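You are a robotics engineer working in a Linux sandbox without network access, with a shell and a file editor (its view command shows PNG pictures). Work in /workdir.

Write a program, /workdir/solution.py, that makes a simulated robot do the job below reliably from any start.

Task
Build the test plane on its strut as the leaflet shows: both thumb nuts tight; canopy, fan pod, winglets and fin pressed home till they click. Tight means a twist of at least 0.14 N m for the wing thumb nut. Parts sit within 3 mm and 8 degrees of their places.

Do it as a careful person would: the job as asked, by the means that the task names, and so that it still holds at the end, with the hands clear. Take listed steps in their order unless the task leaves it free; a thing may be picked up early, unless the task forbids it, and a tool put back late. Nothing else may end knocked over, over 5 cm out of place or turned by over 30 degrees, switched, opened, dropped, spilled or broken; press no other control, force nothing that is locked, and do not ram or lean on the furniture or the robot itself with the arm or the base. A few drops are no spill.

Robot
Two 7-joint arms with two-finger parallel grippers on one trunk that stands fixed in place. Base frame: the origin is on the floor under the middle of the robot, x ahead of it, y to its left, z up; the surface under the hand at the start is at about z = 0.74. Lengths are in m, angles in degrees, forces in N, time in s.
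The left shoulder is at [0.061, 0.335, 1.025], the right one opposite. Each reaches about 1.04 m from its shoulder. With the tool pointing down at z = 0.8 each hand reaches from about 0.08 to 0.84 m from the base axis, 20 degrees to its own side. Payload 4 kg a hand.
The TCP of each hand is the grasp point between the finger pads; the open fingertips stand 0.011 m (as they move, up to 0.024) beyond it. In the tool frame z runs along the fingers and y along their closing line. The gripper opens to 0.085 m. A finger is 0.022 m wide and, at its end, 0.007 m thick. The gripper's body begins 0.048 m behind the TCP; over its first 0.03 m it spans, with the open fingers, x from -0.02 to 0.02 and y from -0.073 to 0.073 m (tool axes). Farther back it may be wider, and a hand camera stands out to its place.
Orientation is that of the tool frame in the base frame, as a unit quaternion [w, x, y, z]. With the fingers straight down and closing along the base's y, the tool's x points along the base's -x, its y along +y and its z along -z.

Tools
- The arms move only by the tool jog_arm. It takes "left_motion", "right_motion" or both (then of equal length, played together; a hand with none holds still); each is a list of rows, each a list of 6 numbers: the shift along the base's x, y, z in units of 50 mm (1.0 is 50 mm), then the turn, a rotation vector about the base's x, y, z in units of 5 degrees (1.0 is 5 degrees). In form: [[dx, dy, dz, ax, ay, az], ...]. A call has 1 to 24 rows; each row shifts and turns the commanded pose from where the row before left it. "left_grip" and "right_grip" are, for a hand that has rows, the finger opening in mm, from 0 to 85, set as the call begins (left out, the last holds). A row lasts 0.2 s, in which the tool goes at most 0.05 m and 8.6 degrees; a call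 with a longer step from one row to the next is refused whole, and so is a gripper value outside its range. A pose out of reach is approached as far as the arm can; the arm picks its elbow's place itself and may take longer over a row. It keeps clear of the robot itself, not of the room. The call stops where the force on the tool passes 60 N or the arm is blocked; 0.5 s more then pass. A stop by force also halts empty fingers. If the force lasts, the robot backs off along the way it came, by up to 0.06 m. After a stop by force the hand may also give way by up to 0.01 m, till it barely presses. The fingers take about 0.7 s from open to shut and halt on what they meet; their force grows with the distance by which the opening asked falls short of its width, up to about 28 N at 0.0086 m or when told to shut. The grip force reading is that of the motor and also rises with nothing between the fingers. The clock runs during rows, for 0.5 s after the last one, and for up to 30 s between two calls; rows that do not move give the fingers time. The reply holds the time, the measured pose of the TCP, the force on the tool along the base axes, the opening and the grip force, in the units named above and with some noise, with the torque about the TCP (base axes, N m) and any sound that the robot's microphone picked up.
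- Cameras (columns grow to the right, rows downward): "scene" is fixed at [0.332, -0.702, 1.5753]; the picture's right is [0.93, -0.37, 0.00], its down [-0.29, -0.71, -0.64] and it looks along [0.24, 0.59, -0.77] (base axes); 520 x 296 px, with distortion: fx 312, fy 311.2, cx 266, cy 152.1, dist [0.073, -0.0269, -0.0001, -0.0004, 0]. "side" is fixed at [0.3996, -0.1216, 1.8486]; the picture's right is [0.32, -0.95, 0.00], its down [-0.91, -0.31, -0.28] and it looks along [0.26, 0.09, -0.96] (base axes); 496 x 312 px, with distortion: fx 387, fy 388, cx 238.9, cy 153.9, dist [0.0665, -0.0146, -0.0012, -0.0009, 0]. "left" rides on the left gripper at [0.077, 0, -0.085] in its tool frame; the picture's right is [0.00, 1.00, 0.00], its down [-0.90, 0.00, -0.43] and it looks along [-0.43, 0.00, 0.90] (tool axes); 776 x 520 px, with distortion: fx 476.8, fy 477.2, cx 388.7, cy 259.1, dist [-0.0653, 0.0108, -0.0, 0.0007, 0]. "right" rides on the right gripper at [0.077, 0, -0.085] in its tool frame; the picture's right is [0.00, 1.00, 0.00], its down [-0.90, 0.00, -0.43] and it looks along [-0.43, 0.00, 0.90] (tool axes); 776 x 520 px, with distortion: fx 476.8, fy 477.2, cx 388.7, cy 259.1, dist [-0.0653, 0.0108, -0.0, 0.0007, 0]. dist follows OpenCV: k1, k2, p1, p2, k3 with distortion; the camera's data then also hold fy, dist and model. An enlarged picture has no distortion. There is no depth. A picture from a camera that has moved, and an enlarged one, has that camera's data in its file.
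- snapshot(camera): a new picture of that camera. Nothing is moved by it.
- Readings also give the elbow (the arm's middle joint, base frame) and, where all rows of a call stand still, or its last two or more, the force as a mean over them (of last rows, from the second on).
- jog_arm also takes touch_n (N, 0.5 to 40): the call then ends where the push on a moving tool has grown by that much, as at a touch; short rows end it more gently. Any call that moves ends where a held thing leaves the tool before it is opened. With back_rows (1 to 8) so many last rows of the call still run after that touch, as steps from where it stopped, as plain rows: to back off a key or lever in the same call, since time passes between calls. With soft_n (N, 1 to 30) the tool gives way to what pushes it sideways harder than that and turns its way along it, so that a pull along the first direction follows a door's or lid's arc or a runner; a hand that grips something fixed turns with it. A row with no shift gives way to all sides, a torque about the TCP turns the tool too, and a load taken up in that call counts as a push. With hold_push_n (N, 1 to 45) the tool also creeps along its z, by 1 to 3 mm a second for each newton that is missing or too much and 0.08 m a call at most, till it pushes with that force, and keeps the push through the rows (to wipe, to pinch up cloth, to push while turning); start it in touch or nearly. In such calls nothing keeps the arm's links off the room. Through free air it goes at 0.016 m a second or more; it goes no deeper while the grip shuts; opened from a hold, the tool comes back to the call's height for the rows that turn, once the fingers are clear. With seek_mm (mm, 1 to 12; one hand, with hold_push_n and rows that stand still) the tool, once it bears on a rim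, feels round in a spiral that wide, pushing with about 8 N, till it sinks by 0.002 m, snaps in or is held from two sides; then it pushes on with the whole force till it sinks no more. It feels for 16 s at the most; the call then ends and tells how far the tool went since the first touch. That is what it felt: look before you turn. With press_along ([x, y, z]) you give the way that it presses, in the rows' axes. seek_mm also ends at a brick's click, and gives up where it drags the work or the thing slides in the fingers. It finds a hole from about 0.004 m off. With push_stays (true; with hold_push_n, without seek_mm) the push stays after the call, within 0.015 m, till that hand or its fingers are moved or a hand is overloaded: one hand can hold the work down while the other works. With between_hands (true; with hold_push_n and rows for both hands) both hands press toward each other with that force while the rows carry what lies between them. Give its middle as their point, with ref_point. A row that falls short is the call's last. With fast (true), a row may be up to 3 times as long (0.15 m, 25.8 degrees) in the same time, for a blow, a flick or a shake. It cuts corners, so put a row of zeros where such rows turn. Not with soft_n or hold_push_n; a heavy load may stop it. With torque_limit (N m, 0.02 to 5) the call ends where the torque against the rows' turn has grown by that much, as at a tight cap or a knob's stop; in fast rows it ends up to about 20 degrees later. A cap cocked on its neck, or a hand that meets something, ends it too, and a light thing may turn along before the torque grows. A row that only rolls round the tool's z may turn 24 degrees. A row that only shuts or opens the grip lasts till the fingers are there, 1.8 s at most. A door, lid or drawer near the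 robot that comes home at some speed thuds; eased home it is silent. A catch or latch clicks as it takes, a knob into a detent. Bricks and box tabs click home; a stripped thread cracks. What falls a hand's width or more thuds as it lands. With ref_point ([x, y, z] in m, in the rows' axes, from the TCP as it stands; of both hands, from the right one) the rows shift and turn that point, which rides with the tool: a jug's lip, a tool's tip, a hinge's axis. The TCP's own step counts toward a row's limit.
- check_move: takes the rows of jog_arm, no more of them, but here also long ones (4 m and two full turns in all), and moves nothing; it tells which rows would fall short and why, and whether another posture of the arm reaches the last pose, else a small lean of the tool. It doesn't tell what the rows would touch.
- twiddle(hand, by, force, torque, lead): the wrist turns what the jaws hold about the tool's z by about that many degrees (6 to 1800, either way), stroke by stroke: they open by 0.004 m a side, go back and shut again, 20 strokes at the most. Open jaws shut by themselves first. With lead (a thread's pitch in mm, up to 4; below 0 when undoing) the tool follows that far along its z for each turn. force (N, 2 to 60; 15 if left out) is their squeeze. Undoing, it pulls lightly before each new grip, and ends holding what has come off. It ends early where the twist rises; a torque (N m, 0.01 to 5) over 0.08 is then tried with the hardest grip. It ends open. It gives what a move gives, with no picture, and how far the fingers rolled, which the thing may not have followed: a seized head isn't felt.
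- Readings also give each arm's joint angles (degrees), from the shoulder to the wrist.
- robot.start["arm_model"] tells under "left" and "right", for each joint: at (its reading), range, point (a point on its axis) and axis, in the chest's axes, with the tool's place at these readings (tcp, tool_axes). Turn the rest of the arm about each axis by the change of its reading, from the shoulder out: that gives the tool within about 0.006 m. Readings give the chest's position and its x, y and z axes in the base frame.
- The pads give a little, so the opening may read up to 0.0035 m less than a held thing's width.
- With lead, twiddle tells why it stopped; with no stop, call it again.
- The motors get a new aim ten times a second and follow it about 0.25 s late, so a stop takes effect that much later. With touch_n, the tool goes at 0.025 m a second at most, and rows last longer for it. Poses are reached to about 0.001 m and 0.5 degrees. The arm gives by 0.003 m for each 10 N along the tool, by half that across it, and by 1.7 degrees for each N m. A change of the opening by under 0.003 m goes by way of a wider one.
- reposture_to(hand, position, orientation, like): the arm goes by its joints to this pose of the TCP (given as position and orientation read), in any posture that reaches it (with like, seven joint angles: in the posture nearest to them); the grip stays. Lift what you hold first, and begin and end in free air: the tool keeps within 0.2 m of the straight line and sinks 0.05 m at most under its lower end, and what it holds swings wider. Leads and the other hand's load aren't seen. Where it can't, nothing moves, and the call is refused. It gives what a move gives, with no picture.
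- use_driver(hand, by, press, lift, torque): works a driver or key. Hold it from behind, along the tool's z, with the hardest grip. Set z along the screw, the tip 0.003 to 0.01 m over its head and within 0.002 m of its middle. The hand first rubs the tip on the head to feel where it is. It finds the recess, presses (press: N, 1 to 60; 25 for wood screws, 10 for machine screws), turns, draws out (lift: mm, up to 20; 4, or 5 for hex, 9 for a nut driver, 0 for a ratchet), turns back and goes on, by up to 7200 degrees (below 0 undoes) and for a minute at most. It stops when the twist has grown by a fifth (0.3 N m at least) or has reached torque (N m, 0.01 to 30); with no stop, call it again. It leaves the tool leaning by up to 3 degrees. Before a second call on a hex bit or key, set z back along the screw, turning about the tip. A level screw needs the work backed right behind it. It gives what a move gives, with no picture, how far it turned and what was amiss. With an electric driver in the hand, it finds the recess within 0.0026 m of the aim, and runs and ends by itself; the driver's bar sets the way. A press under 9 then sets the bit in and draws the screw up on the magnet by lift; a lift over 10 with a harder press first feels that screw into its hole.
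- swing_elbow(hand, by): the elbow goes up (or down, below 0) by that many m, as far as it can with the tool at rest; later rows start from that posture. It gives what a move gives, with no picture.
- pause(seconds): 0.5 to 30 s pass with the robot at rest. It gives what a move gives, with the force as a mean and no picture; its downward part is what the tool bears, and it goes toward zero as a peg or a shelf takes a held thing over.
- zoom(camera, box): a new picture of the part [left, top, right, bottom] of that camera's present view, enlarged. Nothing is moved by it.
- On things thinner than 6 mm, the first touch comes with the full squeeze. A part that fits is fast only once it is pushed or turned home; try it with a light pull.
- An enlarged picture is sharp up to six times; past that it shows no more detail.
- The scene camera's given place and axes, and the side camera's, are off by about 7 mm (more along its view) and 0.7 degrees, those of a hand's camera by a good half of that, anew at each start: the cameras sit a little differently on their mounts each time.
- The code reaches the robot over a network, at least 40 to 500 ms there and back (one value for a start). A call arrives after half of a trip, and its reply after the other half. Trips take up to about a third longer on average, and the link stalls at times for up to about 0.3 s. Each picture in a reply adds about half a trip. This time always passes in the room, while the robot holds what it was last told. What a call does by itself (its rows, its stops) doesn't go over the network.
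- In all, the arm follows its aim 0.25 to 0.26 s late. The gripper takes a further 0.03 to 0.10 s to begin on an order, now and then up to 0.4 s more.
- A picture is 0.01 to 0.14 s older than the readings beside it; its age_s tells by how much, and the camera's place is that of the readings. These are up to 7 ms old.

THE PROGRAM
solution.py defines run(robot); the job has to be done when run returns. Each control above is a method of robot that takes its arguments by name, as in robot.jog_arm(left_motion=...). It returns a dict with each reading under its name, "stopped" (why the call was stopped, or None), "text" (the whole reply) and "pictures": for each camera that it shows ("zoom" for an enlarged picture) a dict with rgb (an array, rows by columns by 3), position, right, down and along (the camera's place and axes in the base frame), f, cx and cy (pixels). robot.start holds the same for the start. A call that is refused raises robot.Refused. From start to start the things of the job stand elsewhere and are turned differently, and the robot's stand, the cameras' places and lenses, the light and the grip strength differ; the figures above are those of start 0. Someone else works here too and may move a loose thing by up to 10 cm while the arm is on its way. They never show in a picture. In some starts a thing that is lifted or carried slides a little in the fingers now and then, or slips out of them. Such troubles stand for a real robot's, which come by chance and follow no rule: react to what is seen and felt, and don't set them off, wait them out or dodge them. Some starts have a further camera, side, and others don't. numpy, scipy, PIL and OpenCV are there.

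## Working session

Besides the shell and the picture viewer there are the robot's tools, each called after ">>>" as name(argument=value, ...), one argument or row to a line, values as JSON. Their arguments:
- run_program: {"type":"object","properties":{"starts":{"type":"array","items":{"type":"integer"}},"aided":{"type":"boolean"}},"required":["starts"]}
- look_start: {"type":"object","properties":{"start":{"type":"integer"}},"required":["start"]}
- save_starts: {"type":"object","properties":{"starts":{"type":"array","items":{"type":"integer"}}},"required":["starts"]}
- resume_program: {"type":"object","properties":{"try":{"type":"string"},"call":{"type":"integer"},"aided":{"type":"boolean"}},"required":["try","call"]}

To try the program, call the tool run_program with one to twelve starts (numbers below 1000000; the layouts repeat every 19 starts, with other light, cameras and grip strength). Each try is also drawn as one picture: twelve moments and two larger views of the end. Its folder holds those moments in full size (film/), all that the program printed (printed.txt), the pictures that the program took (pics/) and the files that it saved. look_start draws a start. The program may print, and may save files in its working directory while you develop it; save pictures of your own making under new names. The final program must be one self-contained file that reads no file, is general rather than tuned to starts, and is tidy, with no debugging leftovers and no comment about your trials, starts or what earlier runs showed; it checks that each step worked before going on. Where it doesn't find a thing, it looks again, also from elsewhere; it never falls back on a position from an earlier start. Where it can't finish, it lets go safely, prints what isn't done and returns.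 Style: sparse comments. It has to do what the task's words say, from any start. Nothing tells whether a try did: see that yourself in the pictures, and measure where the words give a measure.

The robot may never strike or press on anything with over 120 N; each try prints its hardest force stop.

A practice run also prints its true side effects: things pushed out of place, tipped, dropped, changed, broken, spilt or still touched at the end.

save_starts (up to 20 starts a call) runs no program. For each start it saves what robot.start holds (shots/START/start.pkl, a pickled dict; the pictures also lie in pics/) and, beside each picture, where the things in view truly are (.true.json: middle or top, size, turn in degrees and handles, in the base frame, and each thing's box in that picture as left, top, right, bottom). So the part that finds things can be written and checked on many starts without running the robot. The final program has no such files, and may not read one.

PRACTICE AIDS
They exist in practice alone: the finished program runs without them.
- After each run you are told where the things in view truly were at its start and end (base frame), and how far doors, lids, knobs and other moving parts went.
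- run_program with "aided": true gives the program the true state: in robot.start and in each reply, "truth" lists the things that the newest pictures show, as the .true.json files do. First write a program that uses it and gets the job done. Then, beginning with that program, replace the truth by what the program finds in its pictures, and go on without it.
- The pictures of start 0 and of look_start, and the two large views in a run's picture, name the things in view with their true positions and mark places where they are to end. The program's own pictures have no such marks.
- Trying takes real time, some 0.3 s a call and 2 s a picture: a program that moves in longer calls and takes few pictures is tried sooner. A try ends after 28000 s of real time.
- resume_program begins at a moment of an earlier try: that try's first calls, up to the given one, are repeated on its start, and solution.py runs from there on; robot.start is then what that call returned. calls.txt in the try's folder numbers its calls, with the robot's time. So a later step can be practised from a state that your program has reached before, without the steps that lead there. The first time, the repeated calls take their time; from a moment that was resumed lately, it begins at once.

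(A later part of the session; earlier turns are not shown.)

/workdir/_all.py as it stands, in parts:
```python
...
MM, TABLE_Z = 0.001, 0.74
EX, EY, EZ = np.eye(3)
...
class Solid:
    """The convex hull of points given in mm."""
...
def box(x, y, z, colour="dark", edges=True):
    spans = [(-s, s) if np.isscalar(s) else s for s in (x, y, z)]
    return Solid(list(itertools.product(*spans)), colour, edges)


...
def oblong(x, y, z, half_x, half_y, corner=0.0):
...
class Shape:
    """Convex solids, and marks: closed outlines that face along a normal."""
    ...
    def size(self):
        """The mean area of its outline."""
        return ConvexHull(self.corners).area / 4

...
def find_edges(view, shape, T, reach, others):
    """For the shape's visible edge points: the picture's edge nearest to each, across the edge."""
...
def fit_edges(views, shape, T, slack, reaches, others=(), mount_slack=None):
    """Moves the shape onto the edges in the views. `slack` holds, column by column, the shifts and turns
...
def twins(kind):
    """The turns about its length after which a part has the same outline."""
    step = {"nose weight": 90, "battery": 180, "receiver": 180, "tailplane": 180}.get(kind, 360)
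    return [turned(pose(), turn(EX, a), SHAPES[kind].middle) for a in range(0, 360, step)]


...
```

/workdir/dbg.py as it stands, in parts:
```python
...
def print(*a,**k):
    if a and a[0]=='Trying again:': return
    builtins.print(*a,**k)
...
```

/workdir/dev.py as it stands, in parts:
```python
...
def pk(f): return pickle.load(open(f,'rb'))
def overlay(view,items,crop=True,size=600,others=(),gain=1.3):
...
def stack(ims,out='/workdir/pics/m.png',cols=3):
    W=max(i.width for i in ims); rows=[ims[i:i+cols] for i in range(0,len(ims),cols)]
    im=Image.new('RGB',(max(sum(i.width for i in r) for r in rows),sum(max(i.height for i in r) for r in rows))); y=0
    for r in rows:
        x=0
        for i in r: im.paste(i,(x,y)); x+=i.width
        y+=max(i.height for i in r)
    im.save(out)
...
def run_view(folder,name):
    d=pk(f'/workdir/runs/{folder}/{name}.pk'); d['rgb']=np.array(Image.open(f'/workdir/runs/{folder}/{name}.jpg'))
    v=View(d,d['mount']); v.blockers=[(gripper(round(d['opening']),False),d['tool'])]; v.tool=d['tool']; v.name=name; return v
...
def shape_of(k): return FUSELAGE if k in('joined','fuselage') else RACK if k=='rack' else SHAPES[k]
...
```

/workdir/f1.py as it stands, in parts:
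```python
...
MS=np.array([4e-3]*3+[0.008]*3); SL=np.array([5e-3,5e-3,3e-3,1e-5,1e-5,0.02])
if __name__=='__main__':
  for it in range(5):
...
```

```bash
cd /workdir && for f in $(grep -l "FOUND nose weight" runs/0[345]*/log.txt); do echo $f; grep -E "(FOUND|MOVE|SITS|DONE|hold) nose weight|TROUBLE.*(nose|slip|drop)" $f | cut -c1-220; done
```

```text
runs/035_start59/log.txt
== FOUND nose weight [756.8 114.6 751. ] up [ 0. -0.  1.] tilt 0 score 0.82 alike 0.87 7.8s true ([0.757, 0.115, 0.751], -5.0, 0)
== MOVE nose weight left mount w22 sqTrue tilt 5/5 cost 0.4 from [756.8 114.6 740. ] [175.7  -0.   -0. ] to [624.  566.9 815.4] [90.4 -0.  -0. ]
   hold nose weight  [-0.9 -0.7 -0. ] [-0.   0.2  0. ] true ([0.5, 0.4, -0.6], 0, 0)
== SITS nose weight [-0.2 -0.1 -0.3] [0.  0.  0.1] ([0.625, 0.566, 0.824], -90.0, 0)
== DONE nose weight
runs/036_start59/log.txt
== MOVE nose weight left mount w22 sqTrue tilt 5/5 cost 0.4 from [757.1 114.5 740.1] [-3.5  0.  -0. ] to [624.  566.9 815.3] [90.4  0.  -0. ]
!! TROUBLE the fingers missed the nose weight
== FOUND nose weight [792.3  67.9 751.1] up [-0. -0.  1.] tilt 0 score 0.85 alike 0.81 5.0s true ([0.793, 0.068, 0.751], -6.0, 0)
== MOVE nose weight left mount w22 sqTrue tilt 20/20 cost 1.0 from [792.3  67.9 740.1] [174.1   0.   -0. ] to [624.  566.9 815.3] [-89.6  -0.    0. ]
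   hold nose weight  [-1.2  0.7 -0. ] [-0.  -0.1 -0. ] true ([-0.1, 0.4, -0.5], 0, 0)
== SITS nose weight [-0.4 -0.6  0.1] [180.    0.3  -0.5] ([0.625, 0.567, 0.824], 90.0, 0)
== DONE nose weight
!! TROUBLE a part slipped out of the fingers
!! TROUBLE a part slipped out of the fingers
runs/037_start70/log.txt
== MOVE nose weight right mount w22 sqTrue tilt 10/10 cost 0.6 from [ 681.5 -237.2  740. ] [40.4  0.  -0. ] to [625.   67.1 815.6] [-90.1  -0.    0. ]
!! TROUBLE the fingers missed the nose weight
== FOUND nose weight [ 750.3 -261.4  752.2] up [-0.01 -0.01  1.  ] tilt 1 score 0.91 alike 0.77 4.4s true ([0.751, -0.261, 0.751], 45.0, 0)
== MOVE nose weight right mount w22 sqTrue tilt 1/0 cost 0.2 from [ 750.3 -261.6  741.2] [44.9  0.7 -0.4] to [625.   67.1 815.6] [89.9  0.  -0. ]
   hold nose weight  [-0.4 -0.1  0. ] [ 0.  -0.2 -0. ] true ([-0.0, -0.5, 1.7], 1, 0)
== SITS nose weight [-0.1 -0.2  0.1] [0.  0.1 0.1] ([0.625, 0.067, 0.824], 90.0, 0)
== DONE nose weight
runs/038_start77/log.txt
== FOUND nose weight [ 530.2 -337.3  751. ] up [-0.  0.  1.] tilt 0 score 0.71 alike 0.81 7.7s true ([0.53, -0.336, 0.751], 60.0, 0)
== MOVE nose weight right mount w14 sqTrue tilt 15/15 cost 1.0 from [ 530.2 -337.3  740. ] [60.2  0.   0. ] to [674.5 117.6 815.5] [90.  0.  0.]
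   hold nose weight  [-0.5  0.  -0. ] [-0. -0.  0.] true ([1.1, 0.5, -0.1], 1, 0)
== SITS nose weight [-0.2  0.1  0.1] [ 0.  -0.1 -0.1] ([0.675, 0.116, 0.824], 90.0, 0)
== DONE nose weight
runs/038_start79/log.txt
== MOVE nose weight right mount w22 sqTrue tilt 5/5 cost 0.5 from [ 554.2 -209.9  740.1] [171.8   0.   -0. ] to [624.5 117.5 815.3] [90.  0. -0.]
!! TROUBLE the fingers missed the nose weight
== FOUND nose weight [ 646.7 -219.   751. ] up [-0. -0.  1.] tilt 0 score 0.73 alike 0.92 5.0s true ([0.648, -0.22, 0.751], -6.0, 0)
== MOVE nose weight right mount w14 sqTrue tilt 25/25 cost 2.1 from [ 646.7 -219.   740. ] [174.7   0.   -0. ] to [624.5 117.5 815.3] [90.  0. -0.]
   hold nose weight  [ 0.5 -1.   0. ] [ 0.  -0.1 -0. ] true ([-0.1, 0.0, -0.4], 0, 0)
== SITS nose weight [0.  0.2 0.1] [ 0.1 -0.  -0.1] ([0.625, 0.117, 0.824], -90.0, 0)
== DONE nose weight
!! TROUBLE a part slipped out of the fingers
runs/042_start91/log.txt
== MOVE nose weight left mount w22 sqTrue tilt 0/0 cost 0.4 from [ 402.4 -191.6  740. ] [30.4  0.   0. ] to [674.7 116.9 815.2] [90.  0. -0.]
!! TROUBLE a part slipped out of the fingers
== FOUND nose weight [ 402.4 -190.8  751.1] up [ 0. -0.  1.] tilt 0 score 0.87 alike 0.77 5.8s true ([0.402, -0.191, 0.751], 30.0, 0)
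== MOVE nose weight left mount w22 sqTrue tilt 0/0 cost 0.4 from [ 402.4 -190.8  740.1] [-148.6   -0.    -0. ] to [674.7 116.9 815.2] [90.  0. -0.]
!! TROUBLE a part slipped out of the fingers
== FOUND nose weight [536.9 -40.3 751.1] up [0. 0. 1.] tilt 0 score 0.72 alike 0.75 5.3s true ([0.537, -0.04, 0.751], -32.0, 0)
== MOVE nose weight left mount w14 sqTrue tilt 0/0 cost 0.4 from [536.9 -40.3 740.1] [-30.3  -0.    0. ] to [674.7 116.9 815.2] [90.  0. -0.]
   hold nose weight !! SLID [-0.1 -0.1  3.2] [-0.  -0.9  0. ] true ([1.1, -0.4, 1.5], 0, 0)
== SITS nose weight [-0.4  0.1  0.5] [-0.  -0.2  0.1] ([0.675, 0.116, 0.824], 90.0, 0)
== DONE nose weight
!! TROUBLE a part slipped out of the fingers
runs/043_start101/log.txt
== MOVE nose weight right mount w14 sqTrue tilt 5/5 cost 0.7 from [ 401.2 -315.1  740.1] [10.1  0.  -0. ] to [675.   67.6 815.4] [-89.9  -0.    0. ]
!! TROUBLE a part slipped out of the fingers
== FOUND nose weight [ 401.9 -341.7  751.1] up [0. 0. 1.] tilt 0 score 0.87 alike 0.93 5.2s true ([0.402, -0.341, 0.751], 6.0, 90)
== MOVE nose weight right mount w22 sqTrue tilt 10/10 cost 0.7 from [ 401.9 -341.7  740.1] [-174.6   -0.     0. ] to [675.   67.6 815.4] [90.1  0.  -0. ]
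   hold nose weight  [ 0.2 -0.   0. ] [-0.  0.  0.] true ([0.0, 0.4, -0.2], 90, 0)
== SITS nose weight [-0.1  0.1 -0.1] [-0.1  0.2 -0. ] ([0.675, 0.067, 0.824], -90.0, 90)
== DONE nose weight
runs/043_start104/log.txt
== MOVE nose weight right relay w22 sqTrue tilt 0/0 cost 0.2 from [ 659.9 -320.1  740.1] [ 8.4 -0.  -0. ] to [400. 180. 740.] [0. 0. 0.]
!! TROUBLE the fingers missed the nose weight
== FOUND nose weight [ 611.5 -394.4  751. ] up [-0.  0.  1.] tilt 0 score 0.84 alike 0.87 5.1s true ([0.612, -0.394, 0.751], -12.0, 0)
== MOVE nose weight right relay w22 sqTrue tilt 0/0 cost 0.2 from [ 611.5 -394.4  740. ] [169.4   0.    0. ] to [400. 180. 740.] [0. 0. 0.]
   hold nose weight !! SLID [-0.3  0.5  2.4] [ 0.  -1.4 -0. ] true ([0.6, 0.2, 2.2], 0, 0)
== MOVE nose weight left mount w22 sqTrue tilt 0/0 cost 0.2 from [399.1 180.1 740. ] [ 0.1 -0.   0. ] to [624.5 267.3 815.3] [90.  0. -0.]
   hold nose weight  [-0.5 -0.8  0. ] [-0. -0.  0.] true ([1.2, 0.1, 0.2], 0, 0)
== SITS nose weight [-0.1  0.2  0.1] [ 0.  -0.4 -0.1] ([0.625, 0.267, 0.824], -90.0, 0)
== DONE nose weight
runs/043_start106/log.txt
== FOUND nose weight [ 502.  -305.2  751. ] up [-0. -0.  1.] tilt 0 score 0.69 alike 0.83 6.0s true ([0.502, -0.304, 0.751], -117.0, 0)
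== MOVE nose weight right mount w22 sqTrue tilt 15/15 cost 0.8 from [ 502.  -305.2  740. ] [63.4  0.  -0. ] to [625.  167.4 815.2] [90.  0. -0.]
   hold nose weight  [-0.7 -0.9 -0. ] [-0.  0.  0.] true ([0.7, -0.3, -0.5], 0, 0)
== SITS nose weight [-0.1 -0.1  0. ] [-0.  -0.2  0.1] ([0.625, 0.167, 0.824], -90.0, 0)
== DONE nose weight
runs/044_start108/log.txt
== MOVE nose weight right mount w22 sqTrue tilt 10/10 cost 0.6 from [ 681.9 -236.9  740.1] [39.2  0.   0. ] to [625.3  67.3 815.4] [-90.  -0.   0.]
!! TROUBLE a part slipped out of the fingers
== FOUND nose weight [ 695.  -287.9  751.1] up [-0.  0.  1.] tilt 0 score 0.88 alike 0.88 5.2s true ([0.695, -0.287, 0.751], 13.0, 90)
== MOVE nose weight right mount w14 sqTrue tilt 0/0 cost 0.4 from [ 695.  -287.9  740.1] [-167.8    0.     0. ] to [625.3  67.3 815.4] [90.  0. -0.]
   hold nose weight  [-0.5  0.1 -0. ] [-0.  0.  0.] true ([0.6, -0.2, -0.1], 90, 0)
== SITS nose weight [-0.4 -0.2 -0.1] [-0.1 -0.1  0.4] ([0.625, 0.066, 0.824], -90.0, 90)
== DONE nose weight
runs/045_start102/log.txt
== MOVE nose weight right mount w22 sqTrue tilt 0/0 cost 0.4 from [ 723.9 -563.5  740. ] [15.6  0.  -0. ] to [675.2  17.7 815.4] [90.  0. -0.]
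!! TROUBLE a part slipped out of the fingers
== FOUND nose weight [ 630.6 -563.   751.2] up [-0. -0.  1.] tilt 0 score 0.88 alike 0.80 4.9s true ([0.63, -0.563, 0.751], -119.0, 90)
== MOVE nose weight right mount w22 sqTrue tilt 0/0 cost 0.4 from [ 630.6 -563.   740.2] [-119.3    0.    -0. ] to [675.2  17.7 815.4] [90.  0. -0.]
   hold nose weight  [-0.3 -0.8  0. ] [-0. -0.  0.] true ([-0.5, 0.1, 0.1], 90, 0)
== SITS nose weight [ 0.1 -0.2  0.2] [-0.   0.2  0.3] ([0.675, 0.017, 0.824], 90.0, 90)
== DONE nose weight
!! TROUBLE a part slipped out of the fingers
runs/045_start121/log.txt
== MOVE nose weight right mount w22 sqTrue tilt 0/0 cost 0.3 from [ 724.2 -564.1  740. ] [16.1  0.  -0. ] to [675.   17.2 815.6] [90.  0. -0.]
!! TROUBLE the fingers missed the nose weight
== FOUND nose weight [ 671.1 -559.4  751. ] up [-0.  0.  1.] tilt 0 score 0.76 alike 0.88 4.6s true ([0.671, -0.558, 0.751], 12.0, 0)
== MOVE nose weight right mount w14 sqTrue tilt 0/0 cost 0.5 from [ 671.1 -559.4  740. ] [-168.6    0.     0. ] to [675.   17.2 815.6] [90.  0. -0.]
   hold nose weight  [-0.9  0.  -0. ] [ 0. -0.  0.] true ([1.2, -0.6, -0.7], 0, 0)
== SITS nose weight [-0.3  0.1  0.4] [-0.  -0.1 -0. ] ([0.675, 0.017, 0.824], -90.0, 0)
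== DONE nose weight
runs/047_start125/log.txt
== FOUND nose weight [ 501.9 -304.7  751.3] up [-0. -0.  1.] tilt 0 score 0.82 alike 0.75 3.0s true ([0.502, -0.304, 0.751], -117.0, 0)
== MOVE nose weight right mount w22 sqTrue tilt 15/15 cost 0.8 from [ 501.9 -304.7  740.3] [63.4  0.  -0. ] to [624.8 167.1 815.2] [90.  0.  0.]
!! TROUBLE the fingers missed the nose weight
== FOUND nose weight [ 466.5 -351.5  751.1] up [0. 0. 1.] tilt 0 score 0.86 alike 0.81 2.7s true ([0.467, -0.351, 0.751], -119.0, 0)
== MOVE nose weight right mount w14 sqTrue tilt 10/10 cost 1.0 from [ 466.5 -351.5  740.1] [-118.5   -0.     0. ] to [624.8 167.1 815.2] [90.  0.  0.]
   hold nose weight  [-0.  -0.9  0. ] [-0.  -0.1  0. ] true ([0.4, -0.5, -1.0], 0, 0)
== SITS nose weight [-0.2 -0.   0.4] [ 0.  -0.   0.1] ([0.625, 0.166, 0.824], 90.0, 0)
== DONE nose weight
!! TROUBLE a part slipped out of the fingers
runs/047_start131/log.txt
== MOVE nose weight right mount w14 sqTrue tilt 15/15 cost 1.0 from [ 693.  -369.9  740.1] [30.9  0.   0. ] to [674.  117.4 815.3] [90.1  0.  -0. ]
!! TROUBLE a part slipped out of the fingers
== FOUND nose weight [ 718.3 -356.5  747. ] up [ 1. -0.  0.] tilt 90 score 0.83 alike 0.81 3.0s true ([0.719, -0.356, 0.747], -144.0, 90)
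== MOVE nose weight right relay w22 sqTrue tilt 0/0 cost 2.1 from [ 724.8 -365.4  747. ] [-54.1 -90.    0. ] to [454.5  69.5 747. ] [120. -90.   0.]
   hold nose weight  [ 0.6 -0.8  0. ] [ 0.   0.1 -0. ] true ([0.8, -0.3, 0.2], 90, 90)
== MOVE nose weight right mount w22 sqTrue tilt 45/45 cost 2.0 from [455.2  69.6 747. ] [119.9 -90.    0. ] to [674.  117.4 815.3] [-89.9  -0.    0. ]
   hold nose weight  [0.6 0.1 0. ] [ 0. -0.  0.] true ([1.4, -0.5, 0.5], 90, 0)
== SITS nose weight [-0.  -0.1 -0.2] [180.    0.5  -0.1] ([0.675, 0.117, 0.824], -90.0, 90)
== DONE nose weight
!! TROUBLE a part slipped out of the fingers
!! TROUBLE a part slipped out of the fingers
runs/049_start134/log.txt
== MOVE nose weight right mount w14 sqTrue tilt 15/15 cost 1.0 from [ 529.8 -335.6  740. ] [61.7 -0.   0. ] to [674.5 117.9 815.5] [90.1  0.  -0. ]
!! TROUBLE a part slipped out of the fingers
== FOUND nose weight [ 553.2 -247.6  747.1] up [1. 0. 0.] tilt 90 score 0.89 alike 0.91 3.6s true ([0.553, -0.248, 0.747], 66.0, 90)
== MOVE nose weight right mount w22 sqTrue tilt 30/60 cost 2.1 from [ 563.3 -252.   747.1] [-23.5 -90.    0. ] to [674.5 117.9 815.5] [-89.9  -0.    0. ]
   hold nose weight  [0. 1. 0.] [-0. -0.  0.] true ([1.0, 0.1, 0.1], 91, 0)
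== SITS nose weight [-0.1 -0.2  0. ] [180.   -0.3  -0.3] ([0.675, 0.117, 0.824], 90.0, 90)
== DONE nose weight
!! TROUBLE a part slipped out of the fingers
!! TROUBLE a part slipped out of the fingers
```

```bash
cd /workdir && cat > t16.py <<'E'
from dev import *
import re
def footed(c,h=22,sharp=False):
    s=Shape([Solid(np.r_[oblong(0,0,0,7-c,11-c),oblong(0,0,c,7,11),oblong(0,0,h,7,11)],'yellow')],gap=0.7)
    if sharp: s.sharp[:]=True
    return s
M=[footed(1.5),footed(1.5,22,True),footed(2,22,True)]
ims=[]
for f in sorted(glob.glob('runs/0[345]*/ident*.pk')):
    d=pk(f)
    if d['kind']!='nose weight' or d['T'] is None: continue
    folder=f.split('/')[1]; views=[run_view(folder,n) for n in d['views']]
    tr=[t for t in pk(f'runs/{folder}/{d["views"][0]}.pk')['truth'] or [] if t['name']=='nose weight']
    others=[(shape_of(k),P) for k,P in d['things']]
    print(folder,d['views'],np.round(d['T'][2,:3]),tr and (tr[0]['yaw'],tr[0]['tilt']))
    for m in M:
        fits=[fit_edges(views,m,d['T']@tw,np.repeat([1e-3,0.03],3),[1.5,1,0.7,0.5],others) for tw in twins('nose weight')]
        print('    ',[round(f.score,2) for f in fits],[[round(fit_edges([v],m,d['T']@tw,np.repeat([1e-3,0.03],3),[1.5,1,0.7,0.5],others).score,2) for tw in twins('nose weight')] for v in views])
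    if tr and tr[0]['tilt'] or len(ims)<2: ims+=[overlay(v,[(Shape([box(1,1,1,edges=False)],[(oblong(0,0,11,9,9),EZ)],30),d['T'])],size=380) if 0 else Image.fromarray(np.clip(v.rgb*1.3,0,255).astype(np.uint8)).resize((380,380*v.size[1]//v.size[0])) for v in views]
stack(ims,cols=4)
E
python3 t16.py | sed 's/np.float64//g; s/[()]//g'
```

```text
035_start59 ['v066', 'v070'] [ 0. -0.  1.] -5.0, 0
     [0.9, 0.88, 0.86, 0.83] [[0.95, 0.91, 0.92, 0.92], [0.98, 0.92, 0.95, 0.92]]
     [0.9, 0.76, 0.66, 0.75] [[0.95, 0.88, 0.72, 0.73], [0.98, 0.73, 0.75, 0.87]]
     [0.89, 0.74, 0.64, 0.71] [[0.94, 0.86, 0.69, 0.7], [0.97, 0.68, 0.7, 0.84]]
036_start59 ['v058', 'v062'] [-0. -0.  1.] -6.0, 0
     [0.92, 0.89, 0.9, 0.86] [[0.95, 0.88, 0.93, 0.9], [0.98, 0.93, 0.95, 0.91]]
     [0.92, 0.76, 0.73, 0.74] [[0.95, 0.86, 0.75, 0.7], [0.98, 0.72, 0.74, 0.85]]
     [0.91, 0.71, 0.7, 0.67] [[0.94, 0.78, 0.7, 0.67], [0.97, 0.68, 0.7, 0.81]]
037_start70 ['v058', 'v062'] [-0. -0.  1.] 45.0, 0
     [0.94, 0.83, 0.92, 0.89] [[0.96, 0.88, 0.94, 0.91], [0.94, 0.8, 0.94, 0.88]]
     [0.94, 0.77, 0.73, 0.78] [[0.96, 0.78, 0.75, 0.87], [0.94, 0.77, 0.74, 0.71]]
     [0.92, 0.68, 0.72, 0.71] [[0.95, 0.63, 0.73, 0.79], [0.94, 0.75, 0.73, 0.65]]
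038_start77 ['v051', 'v056'] [-0.  0.  1.] 60.0, 0
     [0.94, 0.72, 0.75, 0.84] [[0.97, 0.89, 0.95, 0.85], [0.96, 0.65, 0.65, 0.92]]
     [0.94, 0.59, 0.6, 0.65] [[0.97, 0.7, 0.77, 0.74], [0.96, 0.6, 0.53, 0.54]]
     [0.91, 0.55, 0.58, 0.62] [[0.97, 0.65, 0.72, 0.71], [0.95, 0.51, 0.5, 0.52]]
038_start79 ['v057', 'v062'] [-0. -0.  1.] -6.0, 0
     [0.87, 0.86, 0.76, 0.83] [[0.99, 0.81, 0.85, 0.94], [0.94, 0.92, 0.9, 0.89]]
     [0.87, 0.67, 0.58, 0.7] [[0.99, 0.73, 0.6, 0.67], [0.94, 0.65, 0.69, 0.85]]
     [0.85, 0.61, 0.54, 0.67] [[0.97, 0.72, 0.58, 0.6], [0.92, 0.63, 0.66, 0.83]]
042_start91 ['v059', 'v064'] [ 0. -0.  1.] 30.0, 0
     [0.87, 0.87, 0.84, 0.86] [[0.96, 0.92, 0.96, 0.91], [0.96, 0.91, 0.94, 0.88]]
     [0.87, 0.8, 0.69, 0.79] [[0.96, 0.87, 0.75, 0.75], [0.96, 0.77, 0.76, 0.85]]
     [0.85, 0.74, 0.66, 0.72] [[0.95, 0.76, 0.73, 0.68], [0.96, 0.75, 0.74, 0.79]]
042_start91 ['v080', 'v085'] [0. 0. 1.] -32.0, 0
     [0.89, 0.84, 0.86, 0.8] [[0.94, 0.85, 0.92, 0.81], [0.96, 0.91, 0.94, 0.91]]
     [0.89, 0.74, 0.71, 0.68] [[0.94, 0.68, 0.7, 0.77], [0.96, 0.88, 0.77, 0.75]]
     [0.88, 0.68, 0.68, 0.62] [[0.93, 0.62, 0.69, 0.72], [0.96, 0.81, 0.74, 0.63]]
043_start101 ['v057', 'v062'] [0. 0. 1.] 6.0, 90
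     [0.89, 0.92, 0.92, 0.9] [[0.92, 0.93, 0.93, 0.93], [0.95, 0.96, 0.92, 0.9]]
     [0.89, 0.77, 0.72, 0.82] [[0.92, 0.92, 0.76, 0.78], [0.95, 0.72, 0.69, 0.91]]
     [0.88, 0.76, 0.67, 0.8] [[0.92, 0.89, 0.69, 0.72], [0.94, 0.68, 0.66, 0.92]]
043_start104 ['v055', 'v060'] [-0.  0.  1.] -12.0, 0
     [0.91, 0.91, 0.86, 0.9] [[0.96, 0.91, 0.92, 0.93], [0.96, 0.95, 0.9, 0.91]]
     [0.91, 0.79, 0.69, 0.78] [[0.96, 0.86, 0.72, 0.74], [0.96, 0.75, 0.64, 0.87]]
     [0.9, 0.76, 0.67, 0.76] [[0.94, 0.83, 0.71, 0.7], [0.95, 0.71, 0.6, 0.82]]
043_start106 ['v071', 'v076'] [-0. -0.  1.] -117.0, 0
     [0.94, 0.88, 0.92, 0.85] [[0.96, 0.9, 0.95, 0.84], [0.96, 0.87, 0.93, 0.93]]
     [0.94, 0.75, 0.63, 0.73] [[0.96, 0.7, 0.76, 0.73], [0.96, 0.78, 0.56, 0.74]]
     [0.93, 0.71, 0.57, 0.7] [[0.96, 0.67, 0.73, 0.7], [0.95, 0.71, 0.58, 0.71]]
044_start108 ['v057', 'v061'] [-0.  0.  1.] 13.0, 90
     [0.93, 0.94, 0.93, 0.93] [[0.92, 0.91, 0.89, 0.92], [0.96, 0.96, 0.95, 0.95]]
     [0.93, 0.83, 0.76, 0.87] [[0.92, 0.89, 0.76, 0.82], [0.96, 0.79, 0.77, 0.93]]
     [0.92, 0.82, 0.74, 0.84] [[0.92, 0.91, 0.72, 0.77], [0.96, 0.75, 0.74, 0.92]]
045_start102 ['v062', 'v066'] [-0. -0.  1.] -119.0, 90
     [0.85, 0.83, 0.84, 0.89] [[0.82, 0.79, 0.84, 0.93], [0.93, 0.91, 0.92, 0.9]]
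     [0.85, 0.77, 0.72, 0.88] [[0.82, 0.82, 0.69, 0.92], [0.93, 0.78, 0.75, 0.87]]
     [0.83, 0.68, 0.68, 0.8] [[0.82, 0.73, 0.67, 0.81], [0.91, 0.65, 0.74, 0.83]]
045_start121 ['v056', 'v060'] [-0.  0.  1.] 12.0, 0
     [0.85, 0.82, 0.73, 0.8] [[0.92, 0.87, 0.9, 0.89], [0.96, 0.94, 0.75, 0.74]]
     [0.85, 0.73, 0.59, 0.65] [[0.92, 0.81, 0.71, 0.69], [0.96, 0.72, 0.57, 0.68]]
     [0.8, 0.72, 0.54, 0.63] [[0.91, 0.78, 0.63, 0.63], [0.94, 0.72, 0.54, 0.69]]
047_start125 ['v048', 'v053'] [-0. -0.  1.] -117.0, 0
     [0.94, 0.87, 0.92, 0.86] [[0.96, 0.92, 0.95, 0.85], [0.96, 0.85, 0.94, 0.93]]
     [0.94, 0.72, 0.72, 0.73] [[0.96, 0.72, 0.75, 0.76], [0.96, 0.75, 0.75, 0.75]]
     [0.91, 0.67, 0.69, 0.69] [[0.96, 0.7, 0.72, 0.71], [0.96, 0.69, 0.72, 0.7]]
047_start125 ['v068', 'v073'] [0. 0. 1.] -119.0, 0
     [0.94, 0.86, 0.92, 0.86] [[0.96, 0.85, 0.95, 0.93], [0.97, 0.93, 0.94, 0.82]]
     [0.94, 0.72, 0.71, 0.71] [[0.96, 0.72, 0.73, 0.72], [0.97, 0.74, 0.75, 0.71]]
     [0.92, 0.68, 0.7, 0.66] [[0.96, 0.7, 0.71, 0.67], [0.96, 0.69, 0.72, 0.68]]
047_start131 ['v056', 'v060'] [ 1. -0.  0.] -144.0, 90
     [0.85, 0.81, 0.84, 0.88] [[0.93, 0.94, 0.95, 0.96], [0.88, 0.85, 0.85, 0.88]]
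     [0.75, 0.8, 0.72, 0.88] [[0.86, 0.85, 0.74, 0.96], [0.76, 0.78, 0.8, 0.9]]
     [0.72, 0.69, 0.69, 0.84] [[0.77, 0.73, 0.7, 0.86], [0.72, 0.76, 0.71, 0.82]]
049_start134 ['v057', 'v062'] [1. 0. 0.] 66.0, 90
     [0.85, 0.88, 0.89, 0.9] [[0.88, 0.94, 0.94, 0.94], [0.91, 0.89, 0.88, 0.88]]
     [0.72, 0.83, 0.77, 0.89] [[0.77, 0.82, 0.81, 0.92], [0.8, 0.82, 0.78, 0.86]]
     [0.7, 0.82, 0.73, 0.87] [[0.68, 0.78, 0.77, 0.94], [0.76, 0.76, 0.74, 0.82]]
```

View /workdir/pics/m.png

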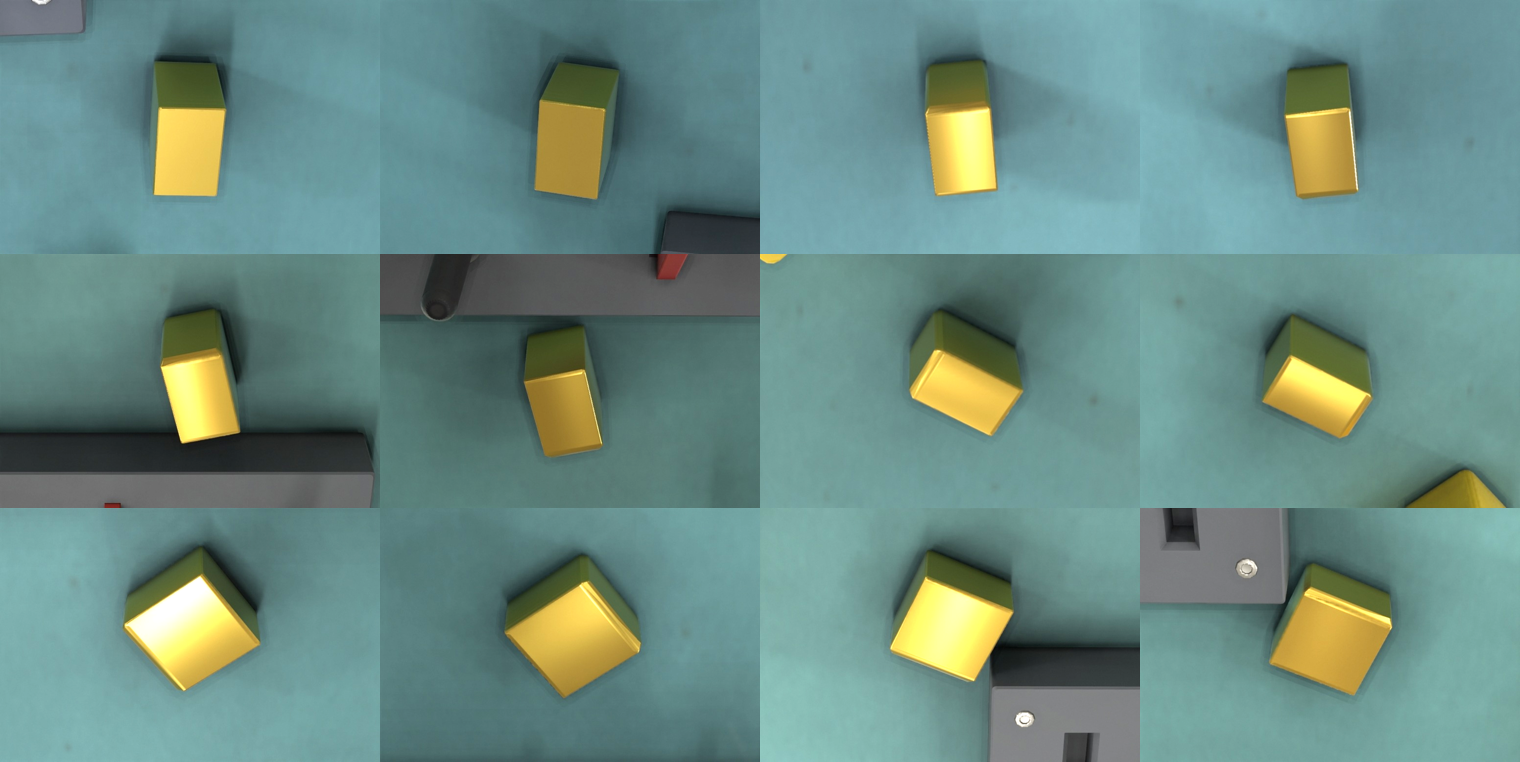

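```bash
cd /workdir && cat > t16.py <<'E'
from dev import *
import re
def footed(c=1.5,cz=1.5,h=22,r=1.0,hx=7,hy=11):
    return Shape([Solid(np.r_[oblong(0,0,0,hx-c,hy-c,r),oblong(0,0,cz,hx,hy,r),oblong(0,0,h,hx,hy,r)],'yellow')],gap=0.4)
cases=[]
for f in sorted(glob.glob('runs/0[345]*/ident*.pk')):
    d=pk(f)
    if d['kind']!='nose weight' or d['T'] is None: continue
    folder=f.split('/')[1]; views=[run_view(folder,n) for n in d['views']]
    tr=[t for t in pk(f'runs/{folder}/{d["views"][0]}.pk')['truth'] or [] if t['name']=='nose weight']
    cases.append((folder,views,d['T'],[(shape_of(k),P) for k,P in d['things']],tr[0]['tilt']))
def miss(v,m,T,others):
    f=fit_edges([v],m,T,np.repeat([1e-3,0.02],3),[1.5,1,0.7,0.5,0.3],others)
    e=find_edges(v,m,f.T,0.8*MM,others); r=e.offset/e.scale/MM
    return float(np.mean(np.minimum(1,2*e.strength)*np.exp(-0.5*(r/0.15)**2))),f.T
if __name__=='__main__':
  for P in [{},dict(c=1.2,cz=2.0),dict(c=1.5,cz=2.0,r=1.2)]:
    m=footed(**P); print(P)
    for folder,views,T,others,tilt in cases:
        s=np.array([[miss(v,m,T@tw,others)[0] for tw in twins('nose weight')] for v in views])
        print('  ',folder,tilt,np.round(s.mean(0),2),*np.round(s,2))
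  ims=[]
  for folder,views,T,others,tilt in cases:
    if tilt:
        for v in views:
            ims.append(overlay(v,[(m,miss(v,m,T@twins('nose weight')[3],others)[1])],size=500,gain=1.1))
  stack(ims,cols=4)
E
python3 t16.py
```

```text
{}
   035_start59 0 [0.79 0.72 0.69 0.72] [0.77 0.75 0.7  0.71] [0.8  0.69 0.68 0.73]
   036_start59 0 [0.82 0.69 0.66 0.72] [0.81 0.65 0.66 0.74] [0.82 0.72 0.65 0.69]
   037_start70 0 [0.8  0.69 0.7  0.73] [0.82 0.74 0.72 0.68] [0.78 0.64 0.68 0.78]
   038_start77 0 [0.67 0.7  0.62 0.77] [0.6  0.77 0.65 0.72] [0.73 0.63 0.59 0.82]
   038_start79 0 [0.73 0.67 0.71 0.69] [0.72 0.73 0.8  0.68] [0.75 0.61 0.63 0.71]
   042_start91 0 [0.78 0.69 0.69 0.68] [0.75 0.69 0.71 0.72] [0.81 0.68 0.67 0.64]
   042_start91 0 [0.73 0.71 0.59 0.61] [0.65 0.74 0.56 0.61] [0.8  0.68 0.62 0.61]
   043_start101 90 [0.71 0.79 0.8  0.71] [0.76 0.77 0.83 0.77] [0.66 0.81 0.78 0.66]
   043_start104 0 [0.68 0.69 0.63 0.67] [0.69 0.68 0.64 0.66] [0.67 0.71 0.62 0.69]
   043_start106 0 [0.72 0.75 0.73 0.79] [0.66 0.84 0.69 0.71] [0.78 0.66 0.78 0.86]
   044_start108 90 [0.75 0.74 0.75 0.74] [0.69 0.7  0.75 0.75] [0.8  0.78 0.75 0.74]
   045_start102 90 [0.72 0.58 0.64 0.62] [0.68 0.54 0.57 0.65] [0.76 0.61 0.71 0.58]
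   045_start121 0 [0.75 0.69 0.61 0.58] [0.72 0.65 0.7  0.67] [0.77 0.74 0.53 0.49]
   047_start125 0 [0.72 0.72 0.7  0.76] [0.68 0.84 0.71 0.7 ] [0.76 0.61 0.7  0.83]
   047_start125 0 [0.72 0.75 0.68 0.74] [0.7  0.69 0.72 0.84] [0.74 0.82 0.65 0.64]
   047_start131 90 [0.56 0.57 0.54 0.57] [0.63 0.6  0.52 0.71] [0.49 0.54 0.56 0.44]
   049_start134 90 [0.6  0.56 0.63 0.54] [0.6  0.6  0.74 0.55] [0.6  0.52 0.51 0.52]
{'c': 1.2, 'cz': 2.0}
   035_start59 0 [0.75 0.62 0.48 0.58] [0.74 0.76 0.46 0.44] [0.76 0.48 0.49 0.72]
   036_start59 0 [0.77 0.62 0.44 0.61] [0.75 0.66 0.42 0.55] [0.79 0.58 0.46 0.68]
   037_start70 0 [0.8  0.65 0.44 0.67] [0.81 0.6  0.45 0.7 ] [0.8  0.69 0.44 0.64]
   038_start77 0 [0.67 0.65 0.41 0.73] [0.59 0.65 0.34 0.76] [0.75 0.65 0.48 0.71]
   038_start79 0 [0.67 0.62 0.54 0.6 ] [0.64 0.73 0.63 0.49] [0.7  0.5  0.45 0.71]
   042_start91 0 [0.72 0.64 0.44 0.63] [0.7  0.7  0.47 0.59] [0.74 0.58 0.42 0.66]
   042_start91 0 [0.71 0.65 0.34 0.57] [0.63 0.59 0.31 0.63] [0.79 0.71 0.37 0.52]
   043_start101 90 [0.67 0.67 0.6  0.65] [0.75 0.73 0.59 0.62] [0.58 0.61 0.62 0.68]
   043_start104 0 [0.59 0.6  0.47 0.58] [0.6  0.68 0.46 0.49] [0.57 0.51 0.49 0.67]
   043_start106 0 [0.73 0.69 0.41 0.73] [0.67 0.68 0.43 0.72] [0.8  0.7  0.39 0.73]
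   044_start108 90 [0.72 0.59 0.52 0.66] [0.69 0.65 0.53 0.58] [0.75 0.53 0.52 0.73]
   045_start102 90 [0.65 0.56 0.43 0.66] [0.58 0.55 0.33 0.7 ] [0.73 0.57 0.53 0.61]
   045_start121 0 [0.7  0.56 0.42 0.45] [0.68 0.65 0.48 0.43] [0.73 0.48 0.35 0.47]
   047_start125 0 [0.73 0.67 0.42 0.72] [0.68 0.71 0.45 0.72] [0.78 0.64 0.39 0.72]
   047_start125 0 [0.71 0.71 0.4  0.7 ] [0.7  0.71 0.43 0.72] [0.73 0.71 0.37 0.67]
   047_start131 90 [0.55 0.52 0.52 0.62] [0.65 0.57 0.5  0.65] [0.44 0.47 0.55 0.58]
   049_start134 90 [0.66 0.5  0.65 0.53] [0.66 0.46 0.75 0.55] [0.65 0.54 0.54 0.51]
{'c': 1.5, 'cz': 2.0, 'r': 1.2}
   035_start59 0 [0.7  0.67 0.6  0.66] [0.7  0.74 0.61 0.63] [0.7  0.6  0.59 0.7 ]
   036_start59 0 [0.72 0.62 0.54 0.64] [0.73 0.6  0.55 0.63] [0.72 0.65 0.53 0.65]
   037_start70 0 [0.7  0.67 0.5  0.67] [0.69 0.66 0.49 0.63] [0.71 0.68 0.5  0.71]
   038_start77 0 [0.6  0.6  0.44 0.7 ] [0.53 0.61 0.37 0.66] [0.66 0.58 0.5  0.73]
   038_start79 0 [0.62 0.67 0.67 0.63] [0.61 0.73 0.76 0.55] [0.62 0.62 0.58 0.72]
   042_start91 0 [0.66 0.62 0.53 0.63] [0.63 0.63 0.55 0.64] [0.69 0.62 0.51 0.61]
   042_start91 0 [0.62 0.62 0.4  0.55] [0.58 0.64 0.35 0.56] [0.67 0.61 0.44 0.55]
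   043_start101 90 [0.66 0.77 0.75 0.73] [0.76 0.77 0.7  0.78] [0.57 0.76 0.8  0.68]
   043_start104 0 [0.55 0.64 0.56 0.6 ] [0.55 0.68 0.56 0.55] [0.55 0.61 0.57 0.65]
   043_start106 0 [0.68 0.7  0.43 0.75] [0.62 0.76 0.39 0.69] [0.74 0.65 0.48 0.81]
   044_start108 90 [0.72 0.68 0.64 0.72] [0.73 0.67 0.58 0.74] [0.7  0.68 0.71 0.69]
   045_start102 90 [0.62 0.49 0.41 0.54] [0.53 0.44 0.35 0.56] [0.71 0.54 0.47 0.52]
   045_start121 0 [0.66 0.61 0.52 0.49] [0.62 0.63 0.6  0.53] [0.71 0.59 0.44 0.46]
   047_start125 0 [0.67 0.66 0.43 0.7 ] [0.64 0.75 0.4  0.68] [0.71 0.57 0.45 0.72]
   047_start125 0 [0.64 0.69 0.43 0.68] [0.63 0.66 0.41 0.76] [0.65 0.71 0.45 0.59]
   047_start131 90 [0.56 0.53 0.49 0.59] [0.66 0.56 0.47 0.66] [0.47 0.5  0.52 0.52]
   049_start134 90 [0.62 0.49 0.66 0.44] [0.64 0.46 0.77 0.5 ] [0.6  0.52 0.55 0.38]
```

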